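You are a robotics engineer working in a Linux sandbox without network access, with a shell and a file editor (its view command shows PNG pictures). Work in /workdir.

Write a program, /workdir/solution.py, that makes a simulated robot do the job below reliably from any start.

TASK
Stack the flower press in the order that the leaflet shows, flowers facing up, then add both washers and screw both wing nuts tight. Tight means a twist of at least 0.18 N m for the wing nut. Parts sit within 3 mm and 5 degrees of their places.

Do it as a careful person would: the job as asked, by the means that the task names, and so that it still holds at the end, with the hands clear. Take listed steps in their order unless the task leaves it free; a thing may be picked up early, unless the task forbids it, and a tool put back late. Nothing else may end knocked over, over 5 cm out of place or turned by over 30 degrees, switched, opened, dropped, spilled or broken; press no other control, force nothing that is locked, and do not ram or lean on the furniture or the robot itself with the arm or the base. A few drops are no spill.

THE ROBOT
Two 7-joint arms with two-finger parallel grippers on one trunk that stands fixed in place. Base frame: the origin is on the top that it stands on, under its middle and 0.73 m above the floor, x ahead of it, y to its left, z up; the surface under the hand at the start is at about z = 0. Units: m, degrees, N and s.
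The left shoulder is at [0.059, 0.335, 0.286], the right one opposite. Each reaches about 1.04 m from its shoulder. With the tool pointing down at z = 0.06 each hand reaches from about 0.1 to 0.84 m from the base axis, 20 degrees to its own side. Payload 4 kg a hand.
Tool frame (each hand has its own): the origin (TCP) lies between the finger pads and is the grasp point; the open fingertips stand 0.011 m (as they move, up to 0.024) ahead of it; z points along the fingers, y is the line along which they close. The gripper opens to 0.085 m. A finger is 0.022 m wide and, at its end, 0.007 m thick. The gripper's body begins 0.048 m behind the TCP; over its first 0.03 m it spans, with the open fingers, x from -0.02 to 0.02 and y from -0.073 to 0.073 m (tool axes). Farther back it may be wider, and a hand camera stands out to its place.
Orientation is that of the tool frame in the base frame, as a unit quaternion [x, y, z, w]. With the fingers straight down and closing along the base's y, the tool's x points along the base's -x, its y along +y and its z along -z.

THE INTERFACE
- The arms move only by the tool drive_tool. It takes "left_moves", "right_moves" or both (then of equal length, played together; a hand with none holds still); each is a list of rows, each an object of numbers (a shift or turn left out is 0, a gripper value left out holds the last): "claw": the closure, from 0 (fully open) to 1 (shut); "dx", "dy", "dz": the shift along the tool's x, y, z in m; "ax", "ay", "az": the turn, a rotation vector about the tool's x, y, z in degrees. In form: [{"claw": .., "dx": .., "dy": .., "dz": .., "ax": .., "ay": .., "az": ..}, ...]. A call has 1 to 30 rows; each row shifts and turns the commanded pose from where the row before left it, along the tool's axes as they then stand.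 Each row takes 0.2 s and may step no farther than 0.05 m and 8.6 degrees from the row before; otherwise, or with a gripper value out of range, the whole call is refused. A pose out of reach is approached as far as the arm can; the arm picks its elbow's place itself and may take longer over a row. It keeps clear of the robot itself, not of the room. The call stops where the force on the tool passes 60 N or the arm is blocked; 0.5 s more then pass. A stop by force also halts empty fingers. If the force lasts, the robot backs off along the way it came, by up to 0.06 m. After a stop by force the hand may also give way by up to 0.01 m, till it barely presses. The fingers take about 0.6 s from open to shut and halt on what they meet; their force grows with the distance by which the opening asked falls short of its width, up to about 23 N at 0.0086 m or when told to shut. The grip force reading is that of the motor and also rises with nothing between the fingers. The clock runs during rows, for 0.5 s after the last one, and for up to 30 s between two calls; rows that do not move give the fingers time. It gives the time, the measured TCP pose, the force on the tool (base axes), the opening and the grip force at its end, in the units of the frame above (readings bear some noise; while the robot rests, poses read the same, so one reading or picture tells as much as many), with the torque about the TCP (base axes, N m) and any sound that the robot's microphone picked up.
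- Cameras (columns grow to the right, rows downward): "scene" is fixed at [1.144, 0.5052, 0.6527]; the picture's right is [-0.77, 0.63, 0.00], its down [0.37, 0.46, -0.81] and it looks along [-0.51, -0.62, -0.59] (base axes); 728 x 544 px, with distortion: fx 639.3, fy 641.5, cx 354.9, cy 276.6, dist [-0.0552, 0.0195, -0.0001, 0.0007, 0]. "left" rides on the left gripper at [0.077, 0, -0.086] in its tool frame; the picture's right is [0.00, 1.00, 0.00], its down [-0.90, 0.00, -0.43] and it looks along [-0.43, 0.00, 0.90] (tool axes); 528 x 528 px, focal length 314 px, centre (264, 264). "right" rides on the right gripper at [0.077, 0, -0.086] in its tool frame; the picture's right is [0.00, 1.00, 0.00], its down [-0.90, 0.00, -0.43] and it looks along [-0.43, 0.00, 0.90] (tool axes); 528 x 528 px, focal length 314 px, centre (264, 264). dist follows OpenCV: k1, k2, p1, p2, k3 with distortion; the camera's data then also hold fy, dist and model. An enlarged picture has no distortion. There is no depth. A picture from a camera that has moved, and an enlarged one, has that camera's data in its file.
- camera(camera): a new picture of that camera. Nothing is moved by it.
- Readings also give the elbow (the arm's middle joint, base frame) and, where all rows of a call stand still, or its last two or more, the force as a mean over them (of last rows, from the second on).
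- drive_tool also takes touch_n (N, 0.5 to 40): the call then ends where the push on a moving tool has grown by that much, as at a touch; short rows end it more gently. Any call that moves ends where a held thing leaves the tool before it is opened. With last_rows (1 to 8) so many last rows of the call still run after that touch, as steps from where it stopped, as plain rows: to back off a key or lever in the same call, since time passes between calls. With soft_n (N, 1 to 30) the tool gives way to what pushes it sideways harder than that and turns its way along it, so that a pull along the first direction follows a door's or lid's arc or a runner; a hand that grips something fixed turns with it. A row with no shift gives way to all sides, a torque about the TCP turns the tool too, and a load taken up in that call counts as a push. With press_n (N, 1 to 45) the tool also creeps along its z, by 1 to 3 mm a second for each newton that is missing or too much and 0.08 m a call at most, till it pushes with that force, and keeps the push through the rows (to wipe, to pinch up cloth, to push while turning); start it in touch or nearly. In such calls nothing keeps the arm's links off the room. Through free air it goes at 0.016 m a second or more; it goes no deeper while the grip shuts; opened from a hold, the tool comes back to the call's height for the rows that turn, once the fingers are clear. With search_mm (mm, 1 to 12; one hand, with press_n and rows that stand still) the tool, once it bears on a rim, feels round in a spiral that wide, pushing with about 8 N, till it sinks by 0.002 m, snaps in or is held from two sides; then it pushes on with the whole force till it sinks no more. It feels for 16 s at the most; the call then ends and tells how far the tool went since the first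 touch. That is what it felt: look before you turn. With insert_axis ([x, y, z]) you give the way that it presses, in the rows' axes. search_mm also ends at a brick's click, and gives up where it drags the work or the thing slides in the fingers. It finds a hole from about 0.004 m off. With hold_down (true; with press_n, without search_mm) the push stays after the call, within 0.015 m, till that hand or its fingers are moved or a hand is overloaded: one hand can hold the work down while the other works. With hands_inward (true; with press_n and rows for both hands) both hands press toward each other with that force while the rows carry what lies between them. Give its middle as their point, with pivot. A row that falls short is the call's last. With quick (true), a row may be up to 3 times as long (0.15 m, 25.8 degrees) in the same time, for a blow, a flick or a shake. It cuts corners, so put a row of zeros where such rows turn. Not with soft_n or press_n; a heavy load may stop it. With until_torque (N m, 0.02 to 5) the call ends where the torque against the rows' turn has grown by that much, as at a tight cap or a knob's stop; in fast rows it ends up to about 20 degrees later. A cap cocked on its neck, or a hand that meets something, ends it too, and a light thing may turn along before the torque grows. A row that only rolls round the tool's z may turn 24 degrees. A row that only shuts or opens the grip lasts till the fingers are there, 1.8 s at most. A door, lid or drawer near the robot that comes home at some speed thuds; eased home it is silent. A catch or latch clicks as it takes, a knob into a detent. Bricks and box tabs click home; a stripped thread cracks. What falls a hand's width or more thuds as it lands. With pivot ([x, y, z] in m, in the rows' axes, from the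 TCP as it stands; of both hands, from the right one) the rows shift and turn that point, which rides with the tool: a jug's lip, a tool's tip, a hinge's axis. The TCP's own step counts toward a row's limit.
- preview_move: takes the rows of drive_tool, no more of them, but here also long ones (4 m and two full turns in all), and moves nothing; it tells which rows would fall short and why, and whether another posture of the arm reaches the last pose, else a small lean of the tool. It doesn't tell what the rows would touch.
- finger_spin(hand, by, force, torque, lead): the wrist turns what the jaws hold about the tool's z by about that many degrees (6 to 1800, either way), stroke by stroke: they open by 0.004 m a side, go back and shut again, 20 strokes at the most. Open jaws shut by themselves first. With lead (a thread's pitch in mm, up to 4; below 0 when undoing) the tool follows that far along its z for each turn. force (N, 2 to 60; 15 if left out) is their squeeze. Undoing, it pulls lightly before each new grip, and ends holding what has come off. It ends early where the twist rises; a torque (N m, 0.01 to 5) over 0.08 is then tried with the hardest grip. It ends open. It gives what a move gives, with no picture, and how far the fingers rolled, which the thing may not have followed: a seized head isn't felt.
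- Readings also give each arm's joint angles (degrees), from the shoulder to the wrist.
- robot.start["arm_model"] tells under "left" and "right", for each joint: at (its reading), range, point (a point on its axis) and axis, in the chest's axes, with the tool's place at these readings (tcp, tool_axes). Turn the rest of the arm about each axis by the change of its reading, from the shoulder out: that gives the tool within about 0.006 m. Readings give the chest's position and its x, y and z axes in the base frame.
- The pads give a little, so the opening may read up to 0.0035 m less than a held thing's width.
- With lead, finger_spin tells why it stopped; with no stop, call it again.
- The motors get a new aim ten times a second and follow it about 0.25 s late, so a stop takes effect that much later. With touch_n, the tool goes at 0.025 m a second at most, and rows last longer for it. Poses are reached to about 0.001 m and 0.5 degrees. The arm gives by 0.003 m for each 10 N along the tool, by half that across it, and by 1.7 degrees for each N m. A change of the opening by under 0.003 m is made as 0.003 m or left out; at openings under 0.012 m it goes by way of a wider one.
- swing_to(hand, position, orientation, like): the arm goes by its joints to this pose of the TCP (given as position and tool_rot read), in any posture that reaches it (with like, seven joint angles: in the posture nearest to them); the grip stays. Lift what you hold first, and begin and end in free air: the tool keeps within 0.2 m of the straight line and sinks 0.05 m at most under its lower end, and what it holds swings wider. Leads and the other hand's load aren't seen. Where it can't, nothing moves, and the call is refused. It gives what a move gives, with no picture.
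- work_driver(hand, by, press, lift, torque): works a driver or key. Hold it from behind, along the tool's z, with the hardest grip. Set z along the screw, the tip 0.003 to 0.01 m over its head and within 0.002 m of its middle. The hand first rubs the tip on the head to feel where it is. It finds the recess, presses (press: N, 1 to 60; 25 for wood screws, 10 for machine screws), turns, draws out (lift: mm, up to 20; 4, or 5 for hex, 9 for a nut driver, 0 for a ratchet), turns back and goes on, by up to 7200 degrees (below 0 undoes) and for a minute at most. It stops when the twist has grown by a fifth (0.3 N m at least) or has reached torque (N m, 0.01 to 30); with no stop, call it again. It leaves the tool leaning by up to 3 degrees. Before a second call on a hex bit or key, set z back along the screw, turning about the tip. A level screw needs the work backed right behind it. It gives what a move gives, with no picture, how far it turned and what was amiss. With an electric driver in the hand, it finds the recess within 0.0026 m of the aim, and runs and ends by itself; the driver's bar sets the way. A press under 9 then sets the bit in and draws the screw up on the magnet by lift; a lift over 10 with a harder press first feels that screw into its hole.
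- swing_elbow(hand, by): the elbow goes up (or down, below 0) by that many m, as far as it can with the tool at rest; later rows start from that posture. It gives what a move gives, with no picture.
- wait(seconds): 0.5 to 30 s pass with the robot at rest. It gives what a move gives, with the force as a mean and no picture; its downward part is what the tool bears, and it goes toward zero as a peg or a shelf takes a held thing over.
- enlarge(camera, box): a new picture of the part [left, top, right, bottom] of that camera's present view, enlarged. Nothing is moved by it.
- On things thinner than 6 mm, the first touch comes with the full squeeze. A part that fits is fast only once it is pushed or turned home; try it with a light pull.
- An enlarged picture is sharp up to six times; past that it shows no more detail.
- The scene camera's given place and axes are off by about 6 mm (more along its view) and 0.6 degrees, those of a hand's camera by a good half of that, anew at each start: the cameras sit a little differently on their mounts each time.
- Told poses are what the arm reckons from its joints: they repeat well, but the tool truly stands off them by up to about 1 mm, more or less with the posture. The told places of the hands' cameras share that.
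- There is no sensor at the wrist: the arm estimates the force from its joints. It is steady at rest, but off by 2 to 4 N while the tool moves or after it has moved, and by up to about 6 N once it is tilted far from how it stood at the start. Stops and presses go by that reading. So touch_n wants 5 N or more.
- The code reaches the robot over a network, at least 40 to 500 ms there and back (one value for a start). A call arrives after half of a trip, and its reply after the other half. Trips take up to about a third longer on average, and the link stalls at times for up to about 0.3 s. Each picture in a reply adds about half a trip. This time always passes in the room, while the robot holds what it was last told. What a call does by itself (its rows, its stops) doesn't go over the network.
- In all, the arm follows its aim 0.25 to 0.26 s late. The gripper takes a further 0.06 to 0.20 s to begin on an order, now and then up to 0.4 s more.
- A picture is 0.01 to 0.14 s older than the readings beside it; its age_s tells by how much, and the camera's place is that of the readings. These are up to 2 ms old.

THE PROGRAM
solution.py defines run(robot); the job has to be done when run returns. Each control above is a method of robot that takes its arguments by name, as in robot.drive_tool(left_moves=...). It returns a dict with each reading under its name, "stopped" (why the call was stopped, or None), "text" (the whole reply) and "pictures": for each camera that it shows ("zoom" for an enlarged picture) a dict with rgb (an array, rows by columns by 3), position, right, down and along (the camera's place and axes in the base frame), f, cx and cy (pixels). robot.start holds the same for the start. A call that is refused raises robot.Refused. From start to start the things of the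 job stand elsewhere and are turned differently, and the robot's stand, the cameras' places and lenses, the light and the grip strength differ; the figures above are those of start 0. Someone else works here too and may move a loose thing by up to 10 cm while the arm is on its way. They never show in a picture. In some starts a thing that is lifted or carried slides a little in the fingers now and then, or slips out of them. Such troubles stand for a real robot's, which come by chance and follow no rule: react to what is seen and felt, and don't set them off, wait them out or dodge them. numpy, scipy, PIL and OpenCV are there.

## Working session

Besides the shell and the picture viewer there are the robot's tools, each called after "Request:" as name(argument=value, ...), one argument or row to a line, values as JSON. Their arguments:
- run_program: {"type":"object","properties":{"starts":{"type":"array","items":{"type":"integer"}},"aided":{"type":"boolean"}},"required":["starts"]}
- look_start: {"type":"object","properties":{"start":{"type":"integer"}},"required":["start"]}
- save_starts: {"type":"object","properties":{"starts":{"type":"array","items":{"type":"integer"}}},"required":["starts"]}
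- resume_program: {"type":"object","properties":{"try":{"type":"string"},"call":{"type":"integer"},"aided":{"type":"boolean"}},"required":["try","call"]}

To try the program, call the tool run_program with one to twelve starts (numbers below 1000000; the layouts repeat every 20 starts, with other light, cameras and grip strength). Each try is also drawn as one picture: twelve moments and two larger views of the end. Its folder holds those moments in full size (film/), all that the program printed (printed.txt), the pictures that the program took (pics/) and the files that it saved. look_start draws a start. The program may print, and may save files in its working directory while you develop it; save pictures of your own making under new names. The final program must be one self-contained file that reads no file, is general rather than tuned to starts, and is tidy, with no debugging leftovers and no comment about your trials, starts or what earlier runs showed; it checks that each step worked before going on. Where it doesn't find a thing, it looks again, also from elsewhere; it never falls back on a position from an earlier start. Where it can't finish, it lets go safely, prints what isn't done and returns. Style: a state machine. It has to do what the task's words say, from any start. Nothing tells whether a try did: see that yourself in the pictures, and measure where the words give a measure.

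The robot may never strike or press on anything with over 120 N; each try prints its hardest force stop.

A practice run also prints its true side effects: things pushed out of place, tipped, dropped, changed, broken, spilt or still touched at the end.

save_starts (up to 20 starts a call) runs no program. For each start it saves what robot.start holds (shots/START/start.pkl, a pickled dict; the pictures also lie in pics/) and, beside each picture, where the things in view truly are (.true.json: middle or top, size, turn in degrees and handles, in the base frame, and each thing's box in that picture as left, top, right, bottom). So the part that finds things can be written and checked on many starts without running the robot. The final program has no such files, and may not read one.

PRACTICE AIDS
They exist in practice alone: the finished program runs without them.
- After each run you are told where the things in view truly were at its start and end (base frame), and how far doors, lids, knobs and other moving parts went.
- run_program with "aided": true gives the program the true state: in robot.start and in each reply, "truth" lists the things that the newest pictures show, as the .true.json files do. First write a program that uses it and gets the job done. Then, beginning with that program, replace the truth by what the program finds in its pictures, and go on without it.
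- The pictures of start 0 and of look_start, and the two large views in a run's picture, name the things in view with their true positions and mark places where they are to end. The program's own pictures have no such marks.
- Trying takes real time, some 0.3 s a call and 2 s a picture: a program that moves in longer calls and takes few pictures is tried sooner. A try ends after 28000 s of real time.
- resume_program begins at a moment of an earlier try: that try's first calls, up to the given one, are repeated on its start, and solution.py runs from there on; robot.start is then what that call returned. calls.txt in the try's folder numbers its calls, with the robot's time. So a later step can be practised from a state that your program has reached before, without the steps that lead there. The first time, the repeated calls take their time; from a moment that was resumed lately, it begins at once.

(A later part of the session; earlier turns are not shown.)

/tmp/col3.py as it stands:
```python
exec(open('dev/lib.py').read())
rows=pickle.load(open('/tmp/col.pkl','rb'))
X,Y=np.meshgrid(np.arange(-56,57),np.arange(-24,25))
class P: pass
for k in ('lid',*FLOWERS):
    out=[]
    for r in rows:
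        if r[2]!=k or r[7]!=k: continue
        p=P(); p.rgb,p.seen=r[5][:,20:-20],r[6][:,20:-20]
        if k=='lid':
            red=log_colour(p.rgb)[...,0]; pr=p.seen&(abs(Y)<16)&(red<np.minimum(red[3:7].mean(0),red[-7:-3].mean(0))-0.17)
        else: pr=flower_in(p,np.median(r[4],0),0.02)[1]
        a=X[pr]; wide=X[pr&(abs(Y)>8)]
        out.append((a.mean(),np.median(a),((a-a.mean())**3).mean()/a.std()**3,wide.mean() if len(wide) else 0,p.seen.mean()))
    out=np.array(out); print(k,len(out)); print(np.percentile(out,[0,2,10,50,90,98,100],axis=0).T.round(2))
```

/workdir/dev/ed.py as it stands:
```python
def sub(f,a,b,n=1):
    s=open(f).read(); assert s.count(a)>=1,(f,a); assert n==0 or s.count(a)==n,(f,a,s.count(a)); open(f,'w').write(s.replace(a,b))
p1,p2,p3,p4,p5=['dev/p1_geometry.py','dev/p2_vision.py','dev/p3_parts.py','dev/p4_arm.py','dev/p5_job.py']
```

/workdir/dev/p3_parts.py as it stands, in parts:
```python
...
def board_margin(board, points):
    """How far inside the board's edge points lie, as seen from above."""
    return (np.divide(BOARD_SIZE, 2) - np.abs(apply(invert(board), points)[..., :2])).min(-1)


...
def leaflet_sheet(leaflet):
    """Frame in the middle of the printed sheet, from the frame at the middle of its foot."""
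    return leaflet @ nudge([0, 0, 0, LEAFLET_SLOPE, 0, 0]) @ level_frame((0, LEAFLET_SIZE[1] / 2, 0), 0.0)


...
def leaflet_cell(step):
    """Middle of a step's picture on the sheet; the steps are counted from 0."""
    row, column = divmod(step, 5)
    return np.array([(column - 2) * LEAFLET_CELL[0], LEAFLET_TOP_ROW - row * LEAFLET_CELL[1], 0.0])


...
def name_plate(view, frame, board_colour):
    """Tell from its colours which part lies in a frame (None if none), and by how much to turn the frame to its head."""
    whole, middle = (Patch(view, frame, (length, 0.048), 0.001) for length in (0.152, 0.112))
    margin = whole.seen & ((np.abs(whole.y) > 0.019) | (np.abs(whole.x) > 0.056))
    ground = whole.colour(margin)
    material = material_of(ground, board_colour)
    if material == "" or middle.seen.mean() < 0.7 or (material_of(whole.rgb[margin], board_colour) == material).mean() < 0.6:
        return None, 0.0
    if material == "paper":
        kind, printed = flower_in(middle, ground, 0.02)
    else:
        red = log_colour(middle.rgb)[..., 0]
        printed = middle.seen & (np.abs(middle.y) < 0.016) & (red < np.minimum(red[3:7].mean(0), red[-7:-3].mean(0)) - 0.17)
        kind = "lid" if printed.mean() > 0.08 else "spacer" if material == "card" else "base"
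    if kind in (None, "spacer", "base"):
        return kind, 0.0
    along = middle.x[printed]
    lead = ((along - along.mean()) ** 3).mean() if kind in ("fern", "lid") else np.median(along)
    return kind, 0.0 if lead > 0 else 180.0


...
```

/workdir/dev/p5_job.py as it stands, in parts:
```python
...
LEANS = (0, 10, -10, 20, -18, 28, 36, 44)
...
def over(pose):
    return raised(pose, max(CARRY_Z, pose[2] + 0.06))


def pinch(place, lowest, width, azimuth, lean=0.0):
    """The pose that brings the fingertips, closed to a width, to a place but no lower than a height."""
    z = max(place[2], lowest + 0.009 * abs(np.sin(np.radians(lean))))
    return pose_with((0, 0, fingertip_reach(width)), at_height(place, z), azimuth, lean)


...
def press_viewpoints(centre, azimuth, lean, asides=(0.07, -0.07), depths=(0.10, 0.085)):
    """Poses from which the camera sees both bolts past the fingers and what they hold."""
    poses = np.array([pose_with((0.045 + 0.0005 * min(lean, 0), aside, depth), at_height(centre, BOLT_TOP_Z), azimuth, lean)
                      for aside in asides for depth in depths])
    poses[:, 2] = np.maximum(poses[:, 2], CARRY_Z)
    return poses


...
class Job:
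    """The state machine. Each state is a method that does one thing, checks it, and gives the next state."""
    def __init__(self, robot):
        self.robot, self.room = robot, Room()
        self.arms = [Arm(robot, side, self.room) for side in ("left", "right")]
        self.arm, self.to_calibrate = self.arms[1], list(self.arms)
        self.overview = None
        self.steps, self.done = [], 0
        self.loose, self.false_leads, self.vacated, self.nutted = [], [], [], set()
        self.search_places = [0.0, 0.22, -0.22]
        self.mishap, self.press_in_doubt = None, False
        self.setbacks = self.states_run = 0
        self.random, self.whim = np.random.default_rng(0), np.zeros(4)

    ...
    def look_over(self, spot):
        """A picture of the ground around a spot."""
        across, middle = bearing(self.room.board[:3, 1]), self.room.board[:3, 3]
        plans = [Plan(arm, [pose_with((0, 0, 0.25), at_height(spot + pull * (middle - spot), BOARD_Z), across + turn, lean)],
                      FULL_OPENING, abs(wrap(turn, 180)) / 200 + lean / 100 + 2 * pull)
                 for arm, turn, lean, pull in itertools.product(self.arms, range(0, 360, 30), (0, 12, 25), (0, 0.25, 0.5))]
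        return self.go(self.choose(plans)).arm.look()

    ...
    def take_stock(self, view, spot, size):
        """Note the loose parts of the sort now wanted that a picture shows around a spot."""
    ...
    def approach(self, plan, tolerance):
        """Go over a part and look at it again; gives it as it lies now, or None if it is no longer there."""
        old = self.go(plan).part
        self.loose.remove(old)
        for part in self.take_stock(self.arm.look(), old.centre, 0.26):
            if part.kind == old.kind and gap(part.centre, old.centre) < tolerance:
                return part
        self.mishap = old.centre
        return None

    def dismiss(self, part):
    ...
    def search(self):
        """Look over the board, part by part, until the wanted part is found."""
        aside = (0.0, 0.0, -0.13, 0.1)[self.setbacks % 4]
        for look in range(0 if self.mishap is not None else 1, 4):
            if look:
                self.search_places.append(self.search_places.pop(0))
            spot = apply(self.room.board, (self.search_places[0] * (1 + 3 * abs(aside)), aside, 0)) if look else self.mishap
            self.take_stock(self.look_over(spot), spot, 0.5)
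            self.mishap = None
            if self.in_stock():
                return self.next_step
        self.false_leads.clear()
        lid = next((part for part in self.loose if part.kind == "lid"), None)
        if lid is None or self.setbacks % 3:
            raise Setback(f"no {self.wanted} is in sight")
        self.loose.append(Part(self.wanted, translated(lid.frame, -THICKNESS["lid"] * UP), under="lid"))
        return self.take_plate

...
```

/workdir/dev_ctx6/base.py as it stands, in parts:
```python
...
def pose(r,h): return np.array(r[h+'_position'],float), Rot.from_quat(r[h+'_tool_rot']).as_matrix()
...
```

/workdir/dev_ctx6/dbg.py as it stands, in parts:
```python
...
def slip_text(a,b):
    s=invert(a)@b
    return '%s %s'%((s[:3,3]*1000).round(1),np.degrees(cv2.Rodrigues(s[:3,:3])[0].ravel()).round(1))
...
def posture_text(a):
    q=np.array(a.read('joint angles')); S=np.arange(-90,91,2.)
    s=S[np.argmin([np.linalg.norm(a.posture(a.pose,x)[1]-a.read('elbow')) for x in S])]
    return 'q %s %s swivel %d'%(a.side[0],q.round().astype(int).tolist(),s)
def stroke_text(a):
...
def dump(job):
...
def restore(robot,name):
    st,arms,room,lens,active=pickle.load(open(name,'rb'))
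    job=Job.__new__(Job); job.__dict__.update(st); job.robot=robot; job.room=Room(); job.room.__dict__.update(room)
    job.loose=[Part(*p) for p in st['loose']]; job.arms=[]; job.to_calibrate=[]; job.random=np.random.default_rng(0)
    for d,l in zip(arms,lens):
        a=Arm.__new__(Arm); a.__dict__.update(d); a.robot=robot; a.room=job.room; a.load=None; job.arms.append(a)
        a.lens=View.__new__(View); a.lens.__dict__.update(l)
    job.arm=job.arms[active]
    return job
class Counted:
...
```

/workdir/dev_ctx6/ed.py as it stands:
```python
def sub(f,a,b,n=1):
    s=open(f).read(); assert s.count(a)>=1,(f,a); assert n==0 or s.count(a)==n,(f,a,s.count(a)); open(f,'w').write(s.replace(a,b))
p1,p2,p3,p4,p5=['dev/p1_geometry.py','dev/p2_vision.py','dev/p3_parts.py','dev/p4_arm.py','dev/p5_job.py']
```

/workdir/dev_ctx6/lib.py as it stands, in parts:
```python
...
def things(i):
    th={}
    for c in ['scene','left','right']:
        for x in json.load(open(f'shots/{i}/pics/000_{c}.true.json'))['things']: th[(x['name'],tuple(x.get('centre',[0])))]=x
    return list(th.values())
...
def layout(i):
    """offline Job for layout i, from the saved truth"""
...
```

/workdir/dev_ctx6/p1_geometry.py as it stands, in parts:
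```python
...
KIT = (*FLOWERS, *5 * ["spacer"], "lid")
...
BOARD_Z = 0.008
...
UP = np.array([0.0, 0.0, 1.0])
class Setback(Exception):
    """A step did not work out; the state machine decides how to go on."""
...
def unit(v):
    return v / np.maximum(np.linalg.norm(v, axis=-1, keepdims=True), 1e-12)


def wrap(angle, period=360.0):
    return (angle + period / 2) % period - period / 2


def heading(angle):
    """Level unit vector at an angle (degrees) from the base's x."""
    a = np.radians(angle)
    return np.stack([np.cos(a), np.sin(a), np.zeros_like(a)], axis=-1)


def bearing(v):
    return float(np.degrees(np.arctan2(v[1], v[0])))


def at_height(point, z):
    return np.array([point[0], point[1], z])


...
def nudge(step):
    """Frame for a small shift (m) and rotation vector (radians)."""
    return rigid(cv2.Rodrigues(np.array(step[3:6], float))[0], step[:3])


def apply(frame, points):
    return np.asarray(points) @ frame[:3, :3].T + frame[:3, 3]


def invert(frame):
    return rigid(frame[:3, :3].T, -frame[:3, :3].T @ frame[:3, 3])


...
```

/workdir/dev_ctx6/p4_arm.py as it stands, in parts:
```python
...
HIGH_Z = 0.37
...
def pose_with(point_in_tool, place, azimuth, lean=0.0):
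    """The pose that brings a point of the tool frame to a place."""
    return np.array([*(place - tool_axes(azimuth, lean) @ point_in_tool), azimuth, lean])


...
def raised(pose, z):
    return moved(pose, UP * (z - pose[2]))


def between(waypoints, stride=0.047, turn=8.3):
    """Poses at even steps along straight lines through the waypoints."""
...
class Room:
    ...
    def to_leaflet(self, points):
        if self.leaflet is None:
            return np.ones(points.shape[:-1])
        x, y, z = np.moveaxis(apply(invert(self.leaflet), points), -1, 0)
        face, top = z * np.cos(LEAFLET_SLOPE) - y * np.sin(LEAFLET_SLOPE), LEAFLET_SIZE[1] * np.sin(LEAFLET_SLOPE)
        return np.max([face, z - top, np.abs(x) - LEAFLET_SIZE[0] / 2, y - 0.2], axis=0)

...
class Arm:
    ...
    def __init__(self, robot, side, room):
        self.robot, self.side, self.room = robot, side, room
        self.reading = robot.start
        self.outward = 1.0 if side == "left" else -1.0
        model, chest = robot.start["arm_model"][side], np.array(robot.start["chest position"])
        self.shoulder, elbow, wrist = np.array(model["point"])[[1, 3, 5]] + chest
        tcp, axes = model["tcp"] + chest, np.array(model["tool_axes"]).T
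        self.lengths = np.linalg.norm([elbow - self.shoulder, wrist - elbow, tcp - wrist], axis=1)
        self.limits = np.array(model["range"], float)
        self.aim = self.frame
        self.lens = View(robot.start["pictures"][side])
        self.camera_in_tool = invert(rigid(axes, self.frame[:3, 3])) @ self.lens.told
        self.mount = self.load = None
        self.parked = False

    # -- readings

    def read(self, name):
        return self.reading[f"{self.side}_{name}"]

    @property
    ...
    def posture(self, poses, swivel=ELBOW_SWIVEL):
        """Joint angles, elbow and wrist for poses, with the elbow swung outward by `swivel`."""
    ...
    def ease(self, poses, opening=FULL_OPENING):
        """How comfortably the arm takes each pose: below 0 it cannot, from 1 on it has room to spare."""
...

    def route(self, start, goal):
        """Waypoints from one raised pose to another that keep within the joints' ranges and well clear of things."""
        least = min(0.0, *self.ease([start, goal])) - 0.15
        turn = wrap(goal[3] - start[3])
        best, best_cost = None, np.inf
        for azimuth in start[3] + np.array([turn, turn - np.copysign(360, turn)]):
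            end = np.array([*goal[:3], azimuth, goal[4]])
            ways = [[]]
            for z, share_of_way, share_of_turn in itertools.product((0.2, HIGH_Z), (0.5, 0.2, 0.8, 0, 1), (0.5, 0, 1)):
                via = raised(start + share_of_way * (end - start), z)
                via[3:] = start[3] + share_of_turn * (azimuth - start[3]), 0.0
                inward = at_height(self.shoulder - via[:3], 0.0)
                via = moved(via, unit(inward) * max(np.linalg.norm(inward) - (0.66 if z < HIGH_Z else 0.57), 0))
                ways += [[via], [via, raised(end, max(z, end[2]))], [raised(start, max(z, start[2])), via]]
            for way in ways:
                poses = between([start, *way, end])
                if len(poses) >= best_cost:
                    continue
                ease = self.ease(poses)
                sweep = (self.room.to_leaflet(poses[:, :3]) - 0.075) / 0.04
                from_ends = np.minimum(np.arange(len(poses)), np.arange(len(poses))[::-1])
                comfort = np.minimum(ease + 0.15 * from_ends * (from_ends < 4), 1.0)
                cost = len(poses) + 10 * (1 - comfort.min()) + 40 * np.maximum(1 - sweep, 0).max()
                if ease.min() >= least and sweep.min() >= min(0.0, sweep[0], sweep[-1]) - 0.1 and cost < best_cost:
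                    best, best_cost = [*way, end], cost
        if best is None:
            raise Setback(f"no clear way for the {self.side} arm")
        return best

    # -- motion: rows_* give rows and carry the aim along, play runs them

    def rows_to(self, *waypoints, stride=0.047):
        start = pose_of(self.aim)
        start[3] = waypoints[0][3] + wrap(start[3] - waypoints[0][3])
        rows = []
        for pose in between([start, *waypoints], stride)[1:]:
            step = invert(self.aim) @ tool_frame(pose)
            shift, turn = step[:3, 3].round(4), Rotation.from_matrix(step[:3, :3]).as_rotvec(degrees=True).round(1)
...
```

```bash
cd /workdir && sed -i 's/wide.mean() if len(wide) else 0/np.cov(a,abs(Y[pr]))[0,1]/' /tmp/col3.py && sed -i "s/for k in ('lid',\*FLOWERS)/for k in ('lid','fern')/" /tmp/col3.py && python /tmp/col3.py
```

```text
lid 201
[[ -5.87  -1.78  -1.05   0.26   4.9    5.95   6.56]
 [ -6.    -3.    -2.     0.     5.     6.     7.  ]
 [ -0.25  -0.24  -0.16   0.15   0.2    0.23   0.34]
 [-16.82 -16.12 -15.72 -14.21 -12.94 -10.6    7.93]
 [  0.78   0.84   0.91   1.     1.     1.     1.  ]]
fern 43
[[-16.75 -10.45  -1.32   0.14   0.65   1.96   2.61]
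 [-17.   -11.96  -2.    -1.    -0.2    1.32   3.  ]
 [  0.02   0.05   0.13   0.18   0.2    0.24   0.26]
 [-30.12 -29.47 -26.6  -23.1  -15.92  -1.75   2.51]
 [  0.8    0.83   0.89   1.     1.     1.     1.  ]]
```

```bash
cd /workdir && cat > /tmp/e.py <<'E'
exec(open('dev/ed.py').read())
sub(p3,'''    along = middle.x[printed]
    lead = ((along - along.mean()) ** 3).mean() if kind in ("fern", "lid") else np.median(along)
''','''    along, aside = middle.x[printed], np.abs(middle.y[printed])
    lead = -np.cov(along, aside)[0, 1] if kind in ("fern", "lid") else np.median(along)
''')
E
python /tmp/e.py; cat > /tmp/route.py <<'E'
exec(open('dev/lib.py').read())
def note(*a): pass
rng=np.random.default_rng(0)
fails=[];tot=0;lens=[];tt=0
for i in range(20):
    job=layout(i); self=job; leaflet=job.room.leaflet
    job.room.stack_top=rng.uniform(0.022,0.064)
    for arm in job.arms:
        arm.mount=np.eye(4)
        spot = at_height(arm.shoulder + 0.43 * heading(42 * arm.outward), HIGH_Z)
        park=[np.array([*spot,az,0.]) for az in range(0,360,10)]; park=[p for p in park if abs(arm.posture(p)[0][6])<=80]
        target, facing = apply(leaflet_sheet(leaflet), leaflet_cell(2)), bearing(-leaflet[:3, 1])
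        leaf=[pose_with(apply(arm.camera_in_tool, d * UP), target, facing + t, l) for d,t,l in itertools.product((0.31, 0.35), (0, 15, -15), (0, -10, -20, -30))]
        across=bearing(job.room.board[:3,1])
        look=[pose_with((0,0,0.25),at_height(apply(job.room.board,(s,a,0)),BOARD_Z),across+t,l) for s in (0,.22,-.22,0.3,-0.3) for a in (0,-0.13,0.1) for t in range(0,360,30) for l in (0,12,25)]
        grips=[]
        for p in job.loose:
            for side in (range(0,360,45) if p.kind not in KIT else (0,180)):
                for l in (LEANS if p.kind in KIT else (0,10)):
                    g=pinch(p.centre-0.006*UP,0.008,0.04,p.yaw+side,l)
                    if arm.ease(g,0.06)[0]>0: grips.append(over(g))
        pv=[q for t in range(0,360,45) for l in LEANS for q in press_viewpoints(job.room.press[:3,3],bearing(job.room.press[:3,0])+t,l)]
        groups={'park':park,'leaf':leaf,'look':look,'grip':grips,'press':pv}
        groups={k:[p for p,e in zip(v,arm.ease(v)) if e>0.05] for k,v in groups.items() if len(v)}
        for a,b in [('park','leaf'),('leaf','look'),('leaf','park'),('park','look'),('look','look'),('look','grip'),('park','grip'),('grip','press'),('grip','press'),('press','grip'),('press','park'),('park','press'),('grip','grip'),('press','press')]:
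            if not groups.get(a) or not groups.get(b): continue
            for _ in range(2):
                s,g=[groups[k][rng.integers(len(groups[k]))] for k in (a,b)]
                tot+=1; t0=time.process_time()
                try: lens.append(len(between([s,*arm.route(s,g)])))
                except Setback: fails.append((i,arm.side,a,b,s,g))
                tt+=time.process_time()-t0
print(tot,len(fails),np.mean(lens),np.max(lens),tt/tot,Counter((f[2],f[3]) for f in fails))
for f in fails[:8]: print(f)
pickle.dump(fails,open('/tmp/fails.pkl','wb'))
E
time python /tmp/route.py
```

```text
1120 51 16.292797006548177 43 0.06505659236339287 Counter({('park', 'look'): 13, ('leaf', 'park'): 13, ('park', 'leaf'): 9, ('park', 'grip'): 9, ('press', 'park'): 4, ('park', 'press'): 3})
(1, 'left', 'park', 'look', array([  0.3823,   0.6224,   0.37  , 340.    ,   0.    ]), array([ 0.2862,  0.0985,  0.2525, 46.    , 12.    ]))
(1, 'right', 'park', 'leaf', array([  0.3816,  -0.6227,   0.37  , 310.    ,   0.    ]), array([ 0.3419, -0.0656,  0.4269, 58.    ,  0.    ]))
(1, 'right', 'leaf', 'park', array([ 0.3419, -0.0656,  0.4269, 58.    ,  0.    ]), array([  0.3816,  -0.6227,   0.37  , 350.    ,   0.    ]))
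(2, 'left', 'park', 'leaf', array([  0.3792,   0.6231,   0.37  , 340.    ,   0.    ]), array([  0.2441,  -0.0672,   0.4301, -15.7356,   0.    ]))
(2, 'right', 'leaf', 'park', array([ 0.2479, -0.0486,  0.4314, -0.7356,  0.    ]), array([  0.377 ,  -0.6224,   0.37  , 330.    ,   0.    ]))
(4, 'right', 'park', 'leaf', array([  0.3827,  -0.6222,   0.37  , 330.    ,   0.    ]), array([ 0.3026, -0.0997,  0.4272, 59.    ,  0.    ]))
(4, 'right', 'leaf', 'park', array([ 0.3026, -0.0997,  0.4272, 59.    ,  0.    ]), array([  0.3827,  -0.6222,   0.37  , 250.    ,   0.    ]))
(4, 'right', 'park', 'look', array([  0.3827,  -0.6222,   0.37  , 260.    ,   0.    ]), array([  0.2149,   0.172 ,   0.2525, -44.    ,  12.    ]))
real	1m32.396s
user	1m37.282s
sys	0m1.062s
```

```bash
cd /workdir && cat > /tmp/e.py <<'E'
exec(open('dev/ed.py').read())
s=open(p4).read()
a=s.index("    def route(self, start, goal):"); b=s.index("    # -- motion: rows_*")
s=s[:a]+'''    def _ways(self, start, end):
        """Lists of waypoints worth trying between two poses; they keep a comfortable distance from the shoulder."""
        def via(z, share_of_way, share_of_turn):
            outward = at_height(start + share_of_way * (end - start), 0.0) - at_height(self.shoulder, 0.0)
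            place = self.shoulder + unit(outward) * np.clip(np.linalg.norm(outward), 0.42, 0.66 if z < HIGH_Z else 0.57)
            return np.array([*place[:2], z, start[3] + share_of_turn * (end - start)[3], 0.0])

        yield []
        for z in (0.2, HIGH_Z):
            above_start, above_end = ([raised(pose, max(z, pose[2]))] for pose in (start, end))
            vias = [[via(z, *shares)] for shares in itertools.product((0.5, 0.2, 0.8, 0, 1), (0.5, 0, 1))]
            arcs = [[via(z, share, np.clip(share + lead, 0, 1)) for share in (0.0, 0.35, 0.65, 1.0)] for lead in (0, 0.5, -0.5)]
            for way in vias + arcs + [arc[1:3] for arc in arcs]:
                yield from (way, way + above_end, above_start + way)

    def route(self, start, goal):
        """Waypoints from one raised pose to another that keep within the joints' ranges and well clear of things."""
        least = min(0.0, *self.ease([start, goal])) - 0.15
        turn = wrap(goal[3] - start[3])
        best, best_cost = None, np.inf
        for azimuth in start[3] + np.array([turn, turn - np.copysign(360, turn)]):
            end = np.array([*goal[:3], azimuth, goal[4]])
            for way in self._ways(start, end):
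                poses = between([start, *way, end])
                if len(poses) >= best_cost:
                    continue
                ease = self.ease(poses)
                sweep = (self.room.to_leaflet(poses[:, :3]) - 0.075) / 0.04
                from_ends = np.minimum(np.arange(len(poses)), np.arange(len(poses))[::-1])
                comfort = np.minimum(ease + 0.15 * from_ends * (from_ends < 4), 1.0)
                cost = len(poses) + 10 * (1 - comfort.min()) + 40 * np.maximum(1 - sweep, 0).max()
                if ease.min() >= least and sweep.min() >= min(0.0, sweep[0], sweep[-1]) - 0.1 and cost < best_cost:
                    best, best_cost = [*way, end], cost
        if best is None:
            raise Setback(f"no clear way for the {self.side} arm")
        return best

'''+s[b:]
open(p4,'w').write(s)
E
python /tmp/e.py; time python /tmp/route.py
```

```text
1120 0 16.423214285714284 41 0.07815026445446427 Counter()
real	1m47.000s
user	1m51.793s
sys	0m1.100s
```

```bash
cd /workdir && cat > /tmp/e.py <<'E'
exec(open('dev/ed.py').read())
sub(p4,'''            self.aim = self.frame
            raise Setback(f"the {self.side} arm fell short")

    def park(''','''            self.aim = self.frame
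            raise Setback(f"the {self.side} arm fell short")
        self._take_out_drift()

    def _take_out_drift(self):
        """Rows are relative, so over a long way the aim drifts from the robot's: by whatever exceeds the joints' slack."""
        miss = invert(self.aim) @ self.frame
        parts = (miss[:3, 3], 0.0008), (Rotation.from_matrix(miss[:3, :3]).as_rotvec(), np.radians(0.35))
        self.aim = self.aim @ nudge(np.concatenate([unit(part) * max(np.linalg.norm(part) - slack, 0.0) for part, slack in parts]))

    def park(''')
sub('dev/dbg.py',"return 'q %s %s swivel %d'%(a.side[0],q.round().astype(int).tolist(),s)","return 'q %s %s swivel %d %s'%(a.side[0],q.round().astype(int).tolist(),s,slip_text(a.aim,a.frame))")
sub(p5,'''        for look in range(0 if self.mishap is not None else 1, 4):
            if look:
                self.search_places.append(self.search_places.pop(0))
            spot = apply(self.room.board, (self.search_places[0] * (1 + 3 * abs(aside)), aside, 0)) if look else self.mishap
            self.take_stock(self.look_over(spot), spot, 0.5)
            self.mishap = None
''','''        mishap, self.mishap = self.mishap, None
        for look in range(0 if mishap is not None and board_margin(self.room.board, mishap) > -0.1 else 1, 4):
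            if look:
                self.search_places.append(self.search_places.pop(0))
            spot = apply(self.room.board, (self.search_places[0] * (1 + 3 * abs(aside)), aside, 0)) if look else mishap
            self.take_stock(self.look_over(spot), spot, 0.5)
''')
sub(p5,'''        self.mishap = old.centre
        return None
''','''        self.mishap, self.misses = old.centre, self.misses + 1
        if self.misses % 3 == 0:
            raise Setback(f"the {old.kind} is not where it was seen")
        return None
''')
sub(p5,"self.setbacks = self.states_run = 0","self.setbacks = self.misses = self.states_run = 0",2)
sub('dev/dbg.py',"job=Job.__new__(Job); job.__dict__.update(st)","job=Job.__new__(Job); job.misses=0; job.__dict__.update(st)")
E
python /tmp/e.py; cat > res.sh <<'E'
#!/bin/bash
# res.sh runs/X/jobN.pkl [state] : build a solution that resumes from that pickle
cd /workdir; ./emb.sh $1 >/dev/null; N=$(basename $1 .pkl); N=${N#job}
cat > /tmp/x.py <<P
def run(robot):
    job=restore(Counted(robot,$N),'emb.pkl'); job.run(job.${2:-next_step})
P
./build.sh dev/dbg.py dev/_emb.py /tmp/x.py; echo call $N
E
chmod +x res.sh; ./res.sh runs/025_start2/job257.pkl
```

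```text
call 257
```

Request:
resume_program(
  try="025_start2",
  call=257,
  aided=true,
)

```text
start 2: the program ran to its end; ended at 1131 s after 497 calls; force stops 0; side effects: none; picture: runs/026_start2/film.png
truly, at the start (base frame, m): press base middle [0.417, -0.176, 0.041], turned -165.0 degrees; cardboard spacer middle [0.603, -0.37, 0.017], turned 88.0 degrees; fern blotter middle [0.517, 0.17, 0.016], turned 92.0 degrees; cardboard spacer middle [0.433, 0.17, 0.017], turned 89.0 degrees; poppy blotter middle [0.518, -0.37, 0.016], turned 88.0 degrees; cardboard spacer middle [0.433, -0.37, 0.017], turned 91.0 degrees; marigold blotter middle [0.348, 0.17, 0.016], turned 89.0 degrees; cardboard spacer middle [0.602, 0.17, 0.017], turned 88.0 degrees; lavender blotter middle [0.348, -0.37, 0.016], turned 92.0 degrees; cardboard spacer middle [0.603, -0.1, 0.017], turned 89.0 degrees; press lid middle [0.356, -0.349, 0.024], turned -96.0 degrees; washer middle [0.535, -0.235, 0.016], turned 90.0 degrees; washer middle [0.535, 0.035, 0.016], turned 90.0 degrees; wing nut middle [0.48, -0.254, 0.015], turned -24.0 degrees; wing nut middle [0.473, 0.0, 0.015], turned 45.0 degrees; blue project board middle [0.475, -0.1, 0.008], turned 90.0 degrees
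truly, at the end (base frame, m): press base middle [0.276, -0.157, 0.039], turned -31.0 degrees; cardboard spacer middle [0.276, -0.157, 0.034], turned 149.0 degrees; fern blotter middle [0.276, -0.157, 0.025], turned 149.0 degrees; cardboard spacer middle [0.276, -0.157, 0.022], turned 149.0 degrees; poppy blotter middle [0.276, -0.157, 0.031], turned 149.0 degrees; cardboard spacer middle [0.276, -0.156, 0.047], turned -31.0 degrees; marigold blotter middle [0.276, -0.157, 0.038], turned 149.0 degrees; cardboard spacer middle [0.276, -0.157, 0.028], turned 149.0 degrees; lavender blotter middle [0.276, -0.157, 0.044], turned 149.0 degrees; cardboard spacer middle [0.276, -0.158, 0.041], turned -32.0 degrees; press lid middle [0.275, -0.157, 0.055], turned 148.0 degrees; washer middle [0.331, -0.191, 0.064], turned 169.0 degrees; washer middle [0.219, -0.123, 0.06], turned -139.0 degrees; wing nut middle [0.219, -0.122, 0.07], turned -65.0 degrees; wing nut middle [0.332, -0.191, 0.074], turned 80.0 degrees; yellow t-shirt middle [0.269, -0.597, 0.033], its own corners (two of the hem, then the upper outer ends) [[0.222, -0.581, 0.001], [0.287, -0.585, 0.001], [0.354, -0.58, 0.001], [0.205, -0.636, 0.001]], the middle of its top edge [0.313, -0.594, 0.04], 18% lying open
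 63
     nut on bolt [-6.105  0.365 -0.402] 37.037 2.019
     plan left [ 0.349 -0.18   0.122 37.037  0.   ] 0.691
     q l [78, 50, 35, 72, -28, 67, -78] swivel -26 [-0.3 -0.5 -0.3] [-0.2 -0.1 -0. ]
     bear [-0.287 -0.903 -6.728] [0.0, 2.2, 8.0]
     bear [ -0.389  -0.403 -13.728] [-3.1, 5.2, 19.0]
     bear [ -1.032   0.615 -16.628] [-2.0, 7.7, 26.5]
     bear [ -1.358   2.073 -17.428] [0.4, 3.3, 24.8]
     [ 348.6 -180.    88.8] az 15 F [-3.8, 3.4, 23.1] Tz 0.25 w 12.2 [([0.349, -0.246, 0.041], 89.0), ([0.35, -0.18, 0.074], -143.0)] 
     bear [ -1.34    3.296 -20.228] [-4.0, 4.9, 27.6]
     bear [ -2.101   4.235 -20.428] [-2.2, 1.1, 26.3]
     [ 349.8 -178.6   88.9] az -7 F [-0.1, 4.4, 26.7] Tz 0.48 w 13.3 [([0.331, -0.242, 0.041], 73.0), ([0.351, -0.178, 0.074], -161.0)] 
     bear [ -3.176   3.74  -21.328] [-0.1, 3.5, 27.6]
     [ 347.6 -182.2   89. ] az -30 F [-1.5, -3.8, 26.2] Tz 0.49 w 13.3 [([0.306, -0.234, 0.041], 50.0), ([0.348, -0.183, 0.074], 176.0)] 
     [ 346.5 -182.3   89.4] az -52 F [-3.9, -3.9, 28.3] Tz 0.36 w 13.3 [([0.289, -0.215, 0.042], 29.0), ([0.347, -0.183, 0.074], 153.0)] 
     [ 346.4 -182.4   89.3] az -74 F [-2.6, -2.1, 27.3] Tz 0.42 w 13.6 [([0.281, -0.193, 0.041], 9.0), ([0.347, -0.183, 0.074], 132.0)] 
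     [ 343.5 -182.7   89.1] az -97 F [-6.2, -6.7, 30.2] Tz 0.40 w 13.3 [([0.28, -0.168, 0.041], -14.0), ([0.344, -0.183, 0.074], 108.0)] 
     bear [  2.027   6.392 -20.228] [-5.6, -2.9, 29.8]
     bear [  0.94    5.837 -19.128] [-3.6, -4.2, 27.9]
     bear [  0.222   5.028 -19.228] [-2.9, -2.8, 28.1]
     [ 335.8 -188.4   89.3] az -118 F [-12.6, -9.4, 24.4] Tz 1.35 w 13.9 [([0.28, -0.154, 0.041], -32.0), ([0.336, -0.189, 0.075], 89.0)] 
     bear [  5.719   9.535 -21.228] [-9.4, -7.8, 29.2]
     bear [  3.964   7.956 -20.528] [-7.8, -5.5, 28.7]
     bear [  2.414   6.996 -20.128] [-5.6, -2.8, 29.3]
     bear [  1.404   6.488 -19.228] [-3.8, -3.7, 26.5]
     [ 330.4 -191.3   89. ] az -140 F [-11.1, -6.1, 28.0] Tz 1.68 w 16.7 [([0.279, -0.151, 0.04], -38.0), ([0.331, -0.191, 0.074], 73.0)] 
     stroke [ 332.8 -191.2   89.1] az -121 F [-7.1, -5.7, 24.3] Tz 0.03 w 12.9 [([0.277, -0.158, 0.04], -32.0), ([0.333, -0.192, 0.074], 80.0)] 
> check_nut ('nut', 1) t 1116.7 n 750 cpu 64
     nut on bolt [-17.348 -11.248  -0.513] 80.547 0.308
     STEP DONE 15 job751.pkl
> finish  t 1116.7 n 751 cpu 64
     q l [3, 29, 79, 77, -29, 96, -29] swivel -42 [-0.5  0.2  0.2] [-0.1  0.1  0.2]
The press is stacked and both wing nuts are tight.
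```

```bash
cd /workdir; cut -c1-200 runs/026_start2/printed.txt | grep -v "^     q " | sed -n 1,125p
```

```text
> search ('lavender', 0) t 0 n 257 cpu 1
     plan left [  0.485   0.13    0.258 360.      0.   ] 0.696
     stock 
     plan right [  0.485  -0.31    0.258 360.      0.   ] 0.635
     stock spacer 433,-371,19.3 y92 t0 s1.94 | lid 356,-349,28.6 y-96 t0 s1.87
     plan right [  0.485  -0.09    0.258 360.      0.   ] 0.7
     stock 
> take_plate ('lavender', 0) t 346.5 n 264 cpu 5
     plan left [  0.356  -0.343   0.116 -96.1    20.   ] -1.149
     stock lid 356,-348,29.2 y-96 t0 s1.75 | spacer 432,-370,19.4 y92 t0 s1.64
     grip [  0.356  -0.342   0.038 -96.231  20.   ] 3 0.0
     grasp l p [ 354.1 -342.7   39.8] [-96.3  20.2] err [-2.4 -0.9  1.7] F [-1.5, -0.7, 3.6] w 0.0547  
> put_down ('lavender', 0) t 366.3 n 271 cpu 7
     plan left [  0.601   0.175   0.116 -92.08   19.934] 0.348
     stop l p [600.4 174.6  37.6] [-92.2  20. ] err [-0.1 -0.5  3. ] F [-0.7, -1.1, 0.0] w 0.0547 stopped in row 1 (left hand): the force on the tool changed by as much as was asked; the c 
     put down l p [600.4 174.6  37.6] [-92.2  20. ] err [0. 0. 0.] F [-0.7, -1.1, 0.0] w 0.0547 stopped in row 1 (left hand): the force on the tool changed by as much as was asked; the c 
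> take_plate ('lavender', 0) t 375.4 n 276 cpu 7
     plan left [  0.356  -0.343   0.116 -96.1    20.   ] 0.016
     stock lavender 351,-372,18.0 y91 t0 s2.03 | spacer 433,-370,19.3 y92 t0 s1.68
> take_plate ('lavender', 0) t 385.5 n 279 cpu 8
     plan left [  0.351  -0.365   0.116 271.22   20.   ] 0.365
     stock lavender 351,-372,18.1 y91 t0 s2.01
     grip [  0.351  -0.365   0.032 271.24   20.   ] 4 0.0
     grasp l p [ 350.4 -365.3   31.7] [-88.8  19.7] err [-0.6 -0.2 -0.3] F [0.7, -3.4, 0.5] w 0.0547  
> thread_plate ('lavender', 0) t 395.6 n 285 cpu 9
     plan left [   0.472   -0.089    0.153 -165.197   19.57 ] 0.681
     bolts [-2.053  0.397] 132.243 14.498
     in hand [ 0.   0.8 -0.7] [ 0.7 -0.1 -0.1] 1.0
     entered [-0.  0. -0.] [-0.3  0.3 -0.1] 1.0
     down l p [ 421.  -174.2   67.6] [-165.4   19.6] err [-0.2 -0.1 -0.4] F [-1.1, -0.4, 0.6] w 0.0547  
> check_stack ('lavender', 0) t 408.8 n 300 cpu 10
     top lavender lavender 0.0 [ 0.1 -0.1  0.6] [ 0.1  0.9 -0.1] 0.951
     STEP DONE 8 job301.pkl
> take_plate ('spacer', 0) t 408.8 n 301 cpu 10
     plan right [  0.433  -0.37    0.116 271.571   0.   ] 0.451
     stock spacer 432,-370,18.8 y92 t0 s1.96
     grip [  0.432  -0.37    0.03  271.584   0.   ] 4 0.0
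     grasp r p [ 433.2 -370.4   30.3] [-88.4   0.2] err [ 1.1 -0.1  0.4] F [-0.1, 0.9, 0.6] w 0.0547  
> thread_plate ('spacer', 0) t 429.1 n 309 cpu 11
     plan right [ 0.353 -0.119  0.174 14.536  0.413] 0.674
     bolts [-0.014 -0.491] 131.96 14.509
     in hand [ 0.4 -1.3 -0.3] [0.5 0.3 0.1] 1.0
     entered [-0.   0.1  0.3] [-0.3 -0.1 -0. ] 1.0
     down r p [ 415.4 -176.1   68.7] [14.6  0.2] err [0.  0.1 0.1] F [0.3, 1.2, 0.5] w 0.0547  
> check_stack ('spacer', 0) t 442.9 n 322 cpu 11
     top spacer spacer 0.0 [ 1.  -0.4  0.1] [ 0.3 -0.1  0.1] 0.944
     STEP DONE 9 job323.pkl
> take_plate ('lid', 0) t 442.9 n 323 cpu 11
     plan left [  0.603   0.17    0.116 -92.003   0.   ] 0.28
     stock lid 600,167,27.0 y-92 t0 s1.92
     grip [  0.6     0.167   0.037 -91.981   0.   ] 4 0.0
     grasp l p [600.7 166.2  37.1] [-91.9   0.2] err [ 0.3 -0.8 -0. ] F [-1.1, -2.6, 1.0] w 0.0547  
> thread_plate ('lid', 0) t 459.4 n 330 cpu 12
     plan left [ 0.353 -0.12   0.174 14.546  0.381] 0.673
     bolts [-0.076  0.52 ] 131.903 14.405
     in hand [-0.4  0.2 -0. ] [-0.3 -0.1  0. ] 0.947
     entered [-0.  -0.1  0. ] [0.2 0.1 0.1] 0.989
     down l p [ 416.1 -175.6   76.4] [14.3  0.4] err [ 0.1 -0.3  0.3] F [-1.3, -2.8, -0.5] w 0.0547  
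> check_stack ('lid', 0) t 472.9 n 344 cpu 12
     top lid lid 0.0 [ 0.6 -0.5 -0.8] [-0.6 -0.1 -0.3] 0.944
     STEP DONE 10 job345.pkl
> search ('washer', 1) t 472.9 n 345 cpu 12
     plan left [  0.485   0.13    0.258 360.      0.   ] 0.696
     stock washer 535,34,15.0 y0 t0 s0.81
> take_washer ('washer', 1) t 475.3 n 347 cpu 13
     plan left [0.535 0.034 0.116 0.    0.   ] 1.455
     stock washer 534,35,15.0 y0 t0 s0.73
     washer [0.534 0.035 0.015] 0.884 [0.535 0.035 0.017] 0.078 1.0
     plan left [ 0.535  0.035  0.116 10.     0.   ] 1.397
     grasp l p [535.   34.4  35.7] [10.   0.2] err [-0.  -0.4  0.1] F [-0.1, -2.3, -0.8] w 0.0177  
> thread_washer ('washer', 1) t 486.0 n 356 cpu 13
     plan left [ 0.451 -0.164  0.116  9.985  0.248] 0.7
     bolt [ 0.223 -0.289]
     in hand [-0.5 -0.4  0.4] [-0.1  0.2 -0. ] 0.915
     entered l p [ 479.2 -158.7   88.3] [10.   0.5] err [-0.3  0.1 -0.5] F [-0.3, -2.1, 0.1] w 0.0177  
     in hand [ 1.1 -0.1  1.5] [ 0.3 -0.4  0. ] 0.85
> check_washer ('washer', 1) t 494.4 n 366 cpu 13
     bolt [-0.325 -0.005]
     washer on the lid [0.603 0.365] 1.123
     STEP DONE 11 job367.pkl
> search ('washer', -1) t 494.4 n 367 cpu 13
     plan right [  0.485  -0.31    0.258 360.      0.   ] 0.625
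     stock washer 535,-235,15.0 y0 t0 s0.82
> take_washer ('washer', -1) t 507.2 n 371 cpu 13
     plan right [ 0.535 -0.235  0.116  0.     0.   ] 1.434
     stock washer 534,-235,15.0 y0 t0 s0.83
     washer [ 0.534 -0.235  0.015] 0.941 [ 0.535 -0.235  0.017] 0.151 1.0
     plan right [ 0.535 -0.235  0.116 10.     0.   ] 1.492
     grasp r p [ 534.9 -234.9   35.6] [10.3  0.1] err [-0.4  0.2  0.1] F [-0.5, 1.0, 0.0] w 0.0177  
> thread_washer ('washer', -1) t 517.2 n 380 cpu 14
     plan right [  0.333  -0.171   0.116 310.327   0.228] 0.629
     bolt [0.347 0.063]
     in hand [0.7 0.4 0.6] [ 0.1  4.9 -0. ] 0.7
     entered r p [ 350.1 -191.2   89.3] [-49.7   5.1] err [0.3 0.3 0. ] F [-0.5, 0.5, 0.0] w 0.0177  
     in hand [ 0.3 -0.1  1.4] [ 0.1 -5.9  0. ] 0.867
> check_washer ('washer', -1) t 526.2 n 390 cpu 14
     bolt [-0.052 -0.185]
     washer on the lid [ 0.097 -0.076] 1.089
     STEP DONE 12 job391.pkl
> search ('nut', 1) t 526.2 n 391 cpu 14
     plan right [  0.485  -0.09    0.258 360.      0.   ] 0.688
     stock nut 479,-252,17.0 y144 t0 s0.62 | nut 474,-1,15.2 y42 t119 s0.56
> take_nut ('nut', 1) t 528.3 n 393 cpu 17
     plan right [  0.479  -0.252   0.116 324.      0.   ] 1.306
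     stock nut 479,-254,14.7 y-30 t90 s0.55
     nut [ 0.477 -0.252  0.012] -24.172 90.159 0.307 0.912
     plan right [ 0.479 -0.248  0.116 65.879  0.   ] 1.224
> stand_nut ('nut', 1) t 545.2 n 401 cpu 22
     wedged r p [ 479.6 -247.5   37.8] [66.   0.1] err [0.8 0.7 0.7] F [-0.6, 2.0, 3.3] w 0.0129  
> take_nut ('nut', 1) t 552.7 n 407 cpu 22
     plan right [ 0.479 -0.248  0.116 65.879  0.   ] 1.249
     stock nut 487,-239,17.0 y48 t0 s0.41
     nut [ 0.487 -0.237  0.017] 43.464 1.108 0.008 0.961
     plan right [ 0.487 -0.237  0.116 43.464  0.   ] 1.092
> lift_nut ('nut', 1) t 563.5 n 416 cpu 25
     grasp r p [ 486.  -237.9   34.4] [43.4 -0. ] err [-0.5 -0.2 -0.6] F [0.0, 0.8, 0.7] w 0.0136  
> start_nut ('nut', 1) t 566.3 n 418 cpu 25
     plan right [ 0.474 -0.188  0.126 80.     0.   ] 0.691
     bolt [0.068 0.27 ]
     in hand [-0.3  0.1  0.2] [-0.3 -0.1  0.3] 1.0
     stop r p [ 478.7 -160.    97.9] [80.3  0. ] err [-0.3 -0.1  5.3] F [0.1, 1.1, 0.2] w 0.0136 stopped in row 1 (right hand): the force on the tool changed by as much as was asked; the  
     nut on the bolt [ 0.279  0.035 -2.499]
     started r p [ 479.4 -158.6   97.3] [-100.    -0.2] err [-0.1  0.2  3.4] F [-1.8, 1.1, 6.3] w 0.0136  
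> screw_nut ('nut', 1) t 582.0 n 427 cpu 25
     nut on bolt [0.161 0.56  5.942] 79.702 0.64
```

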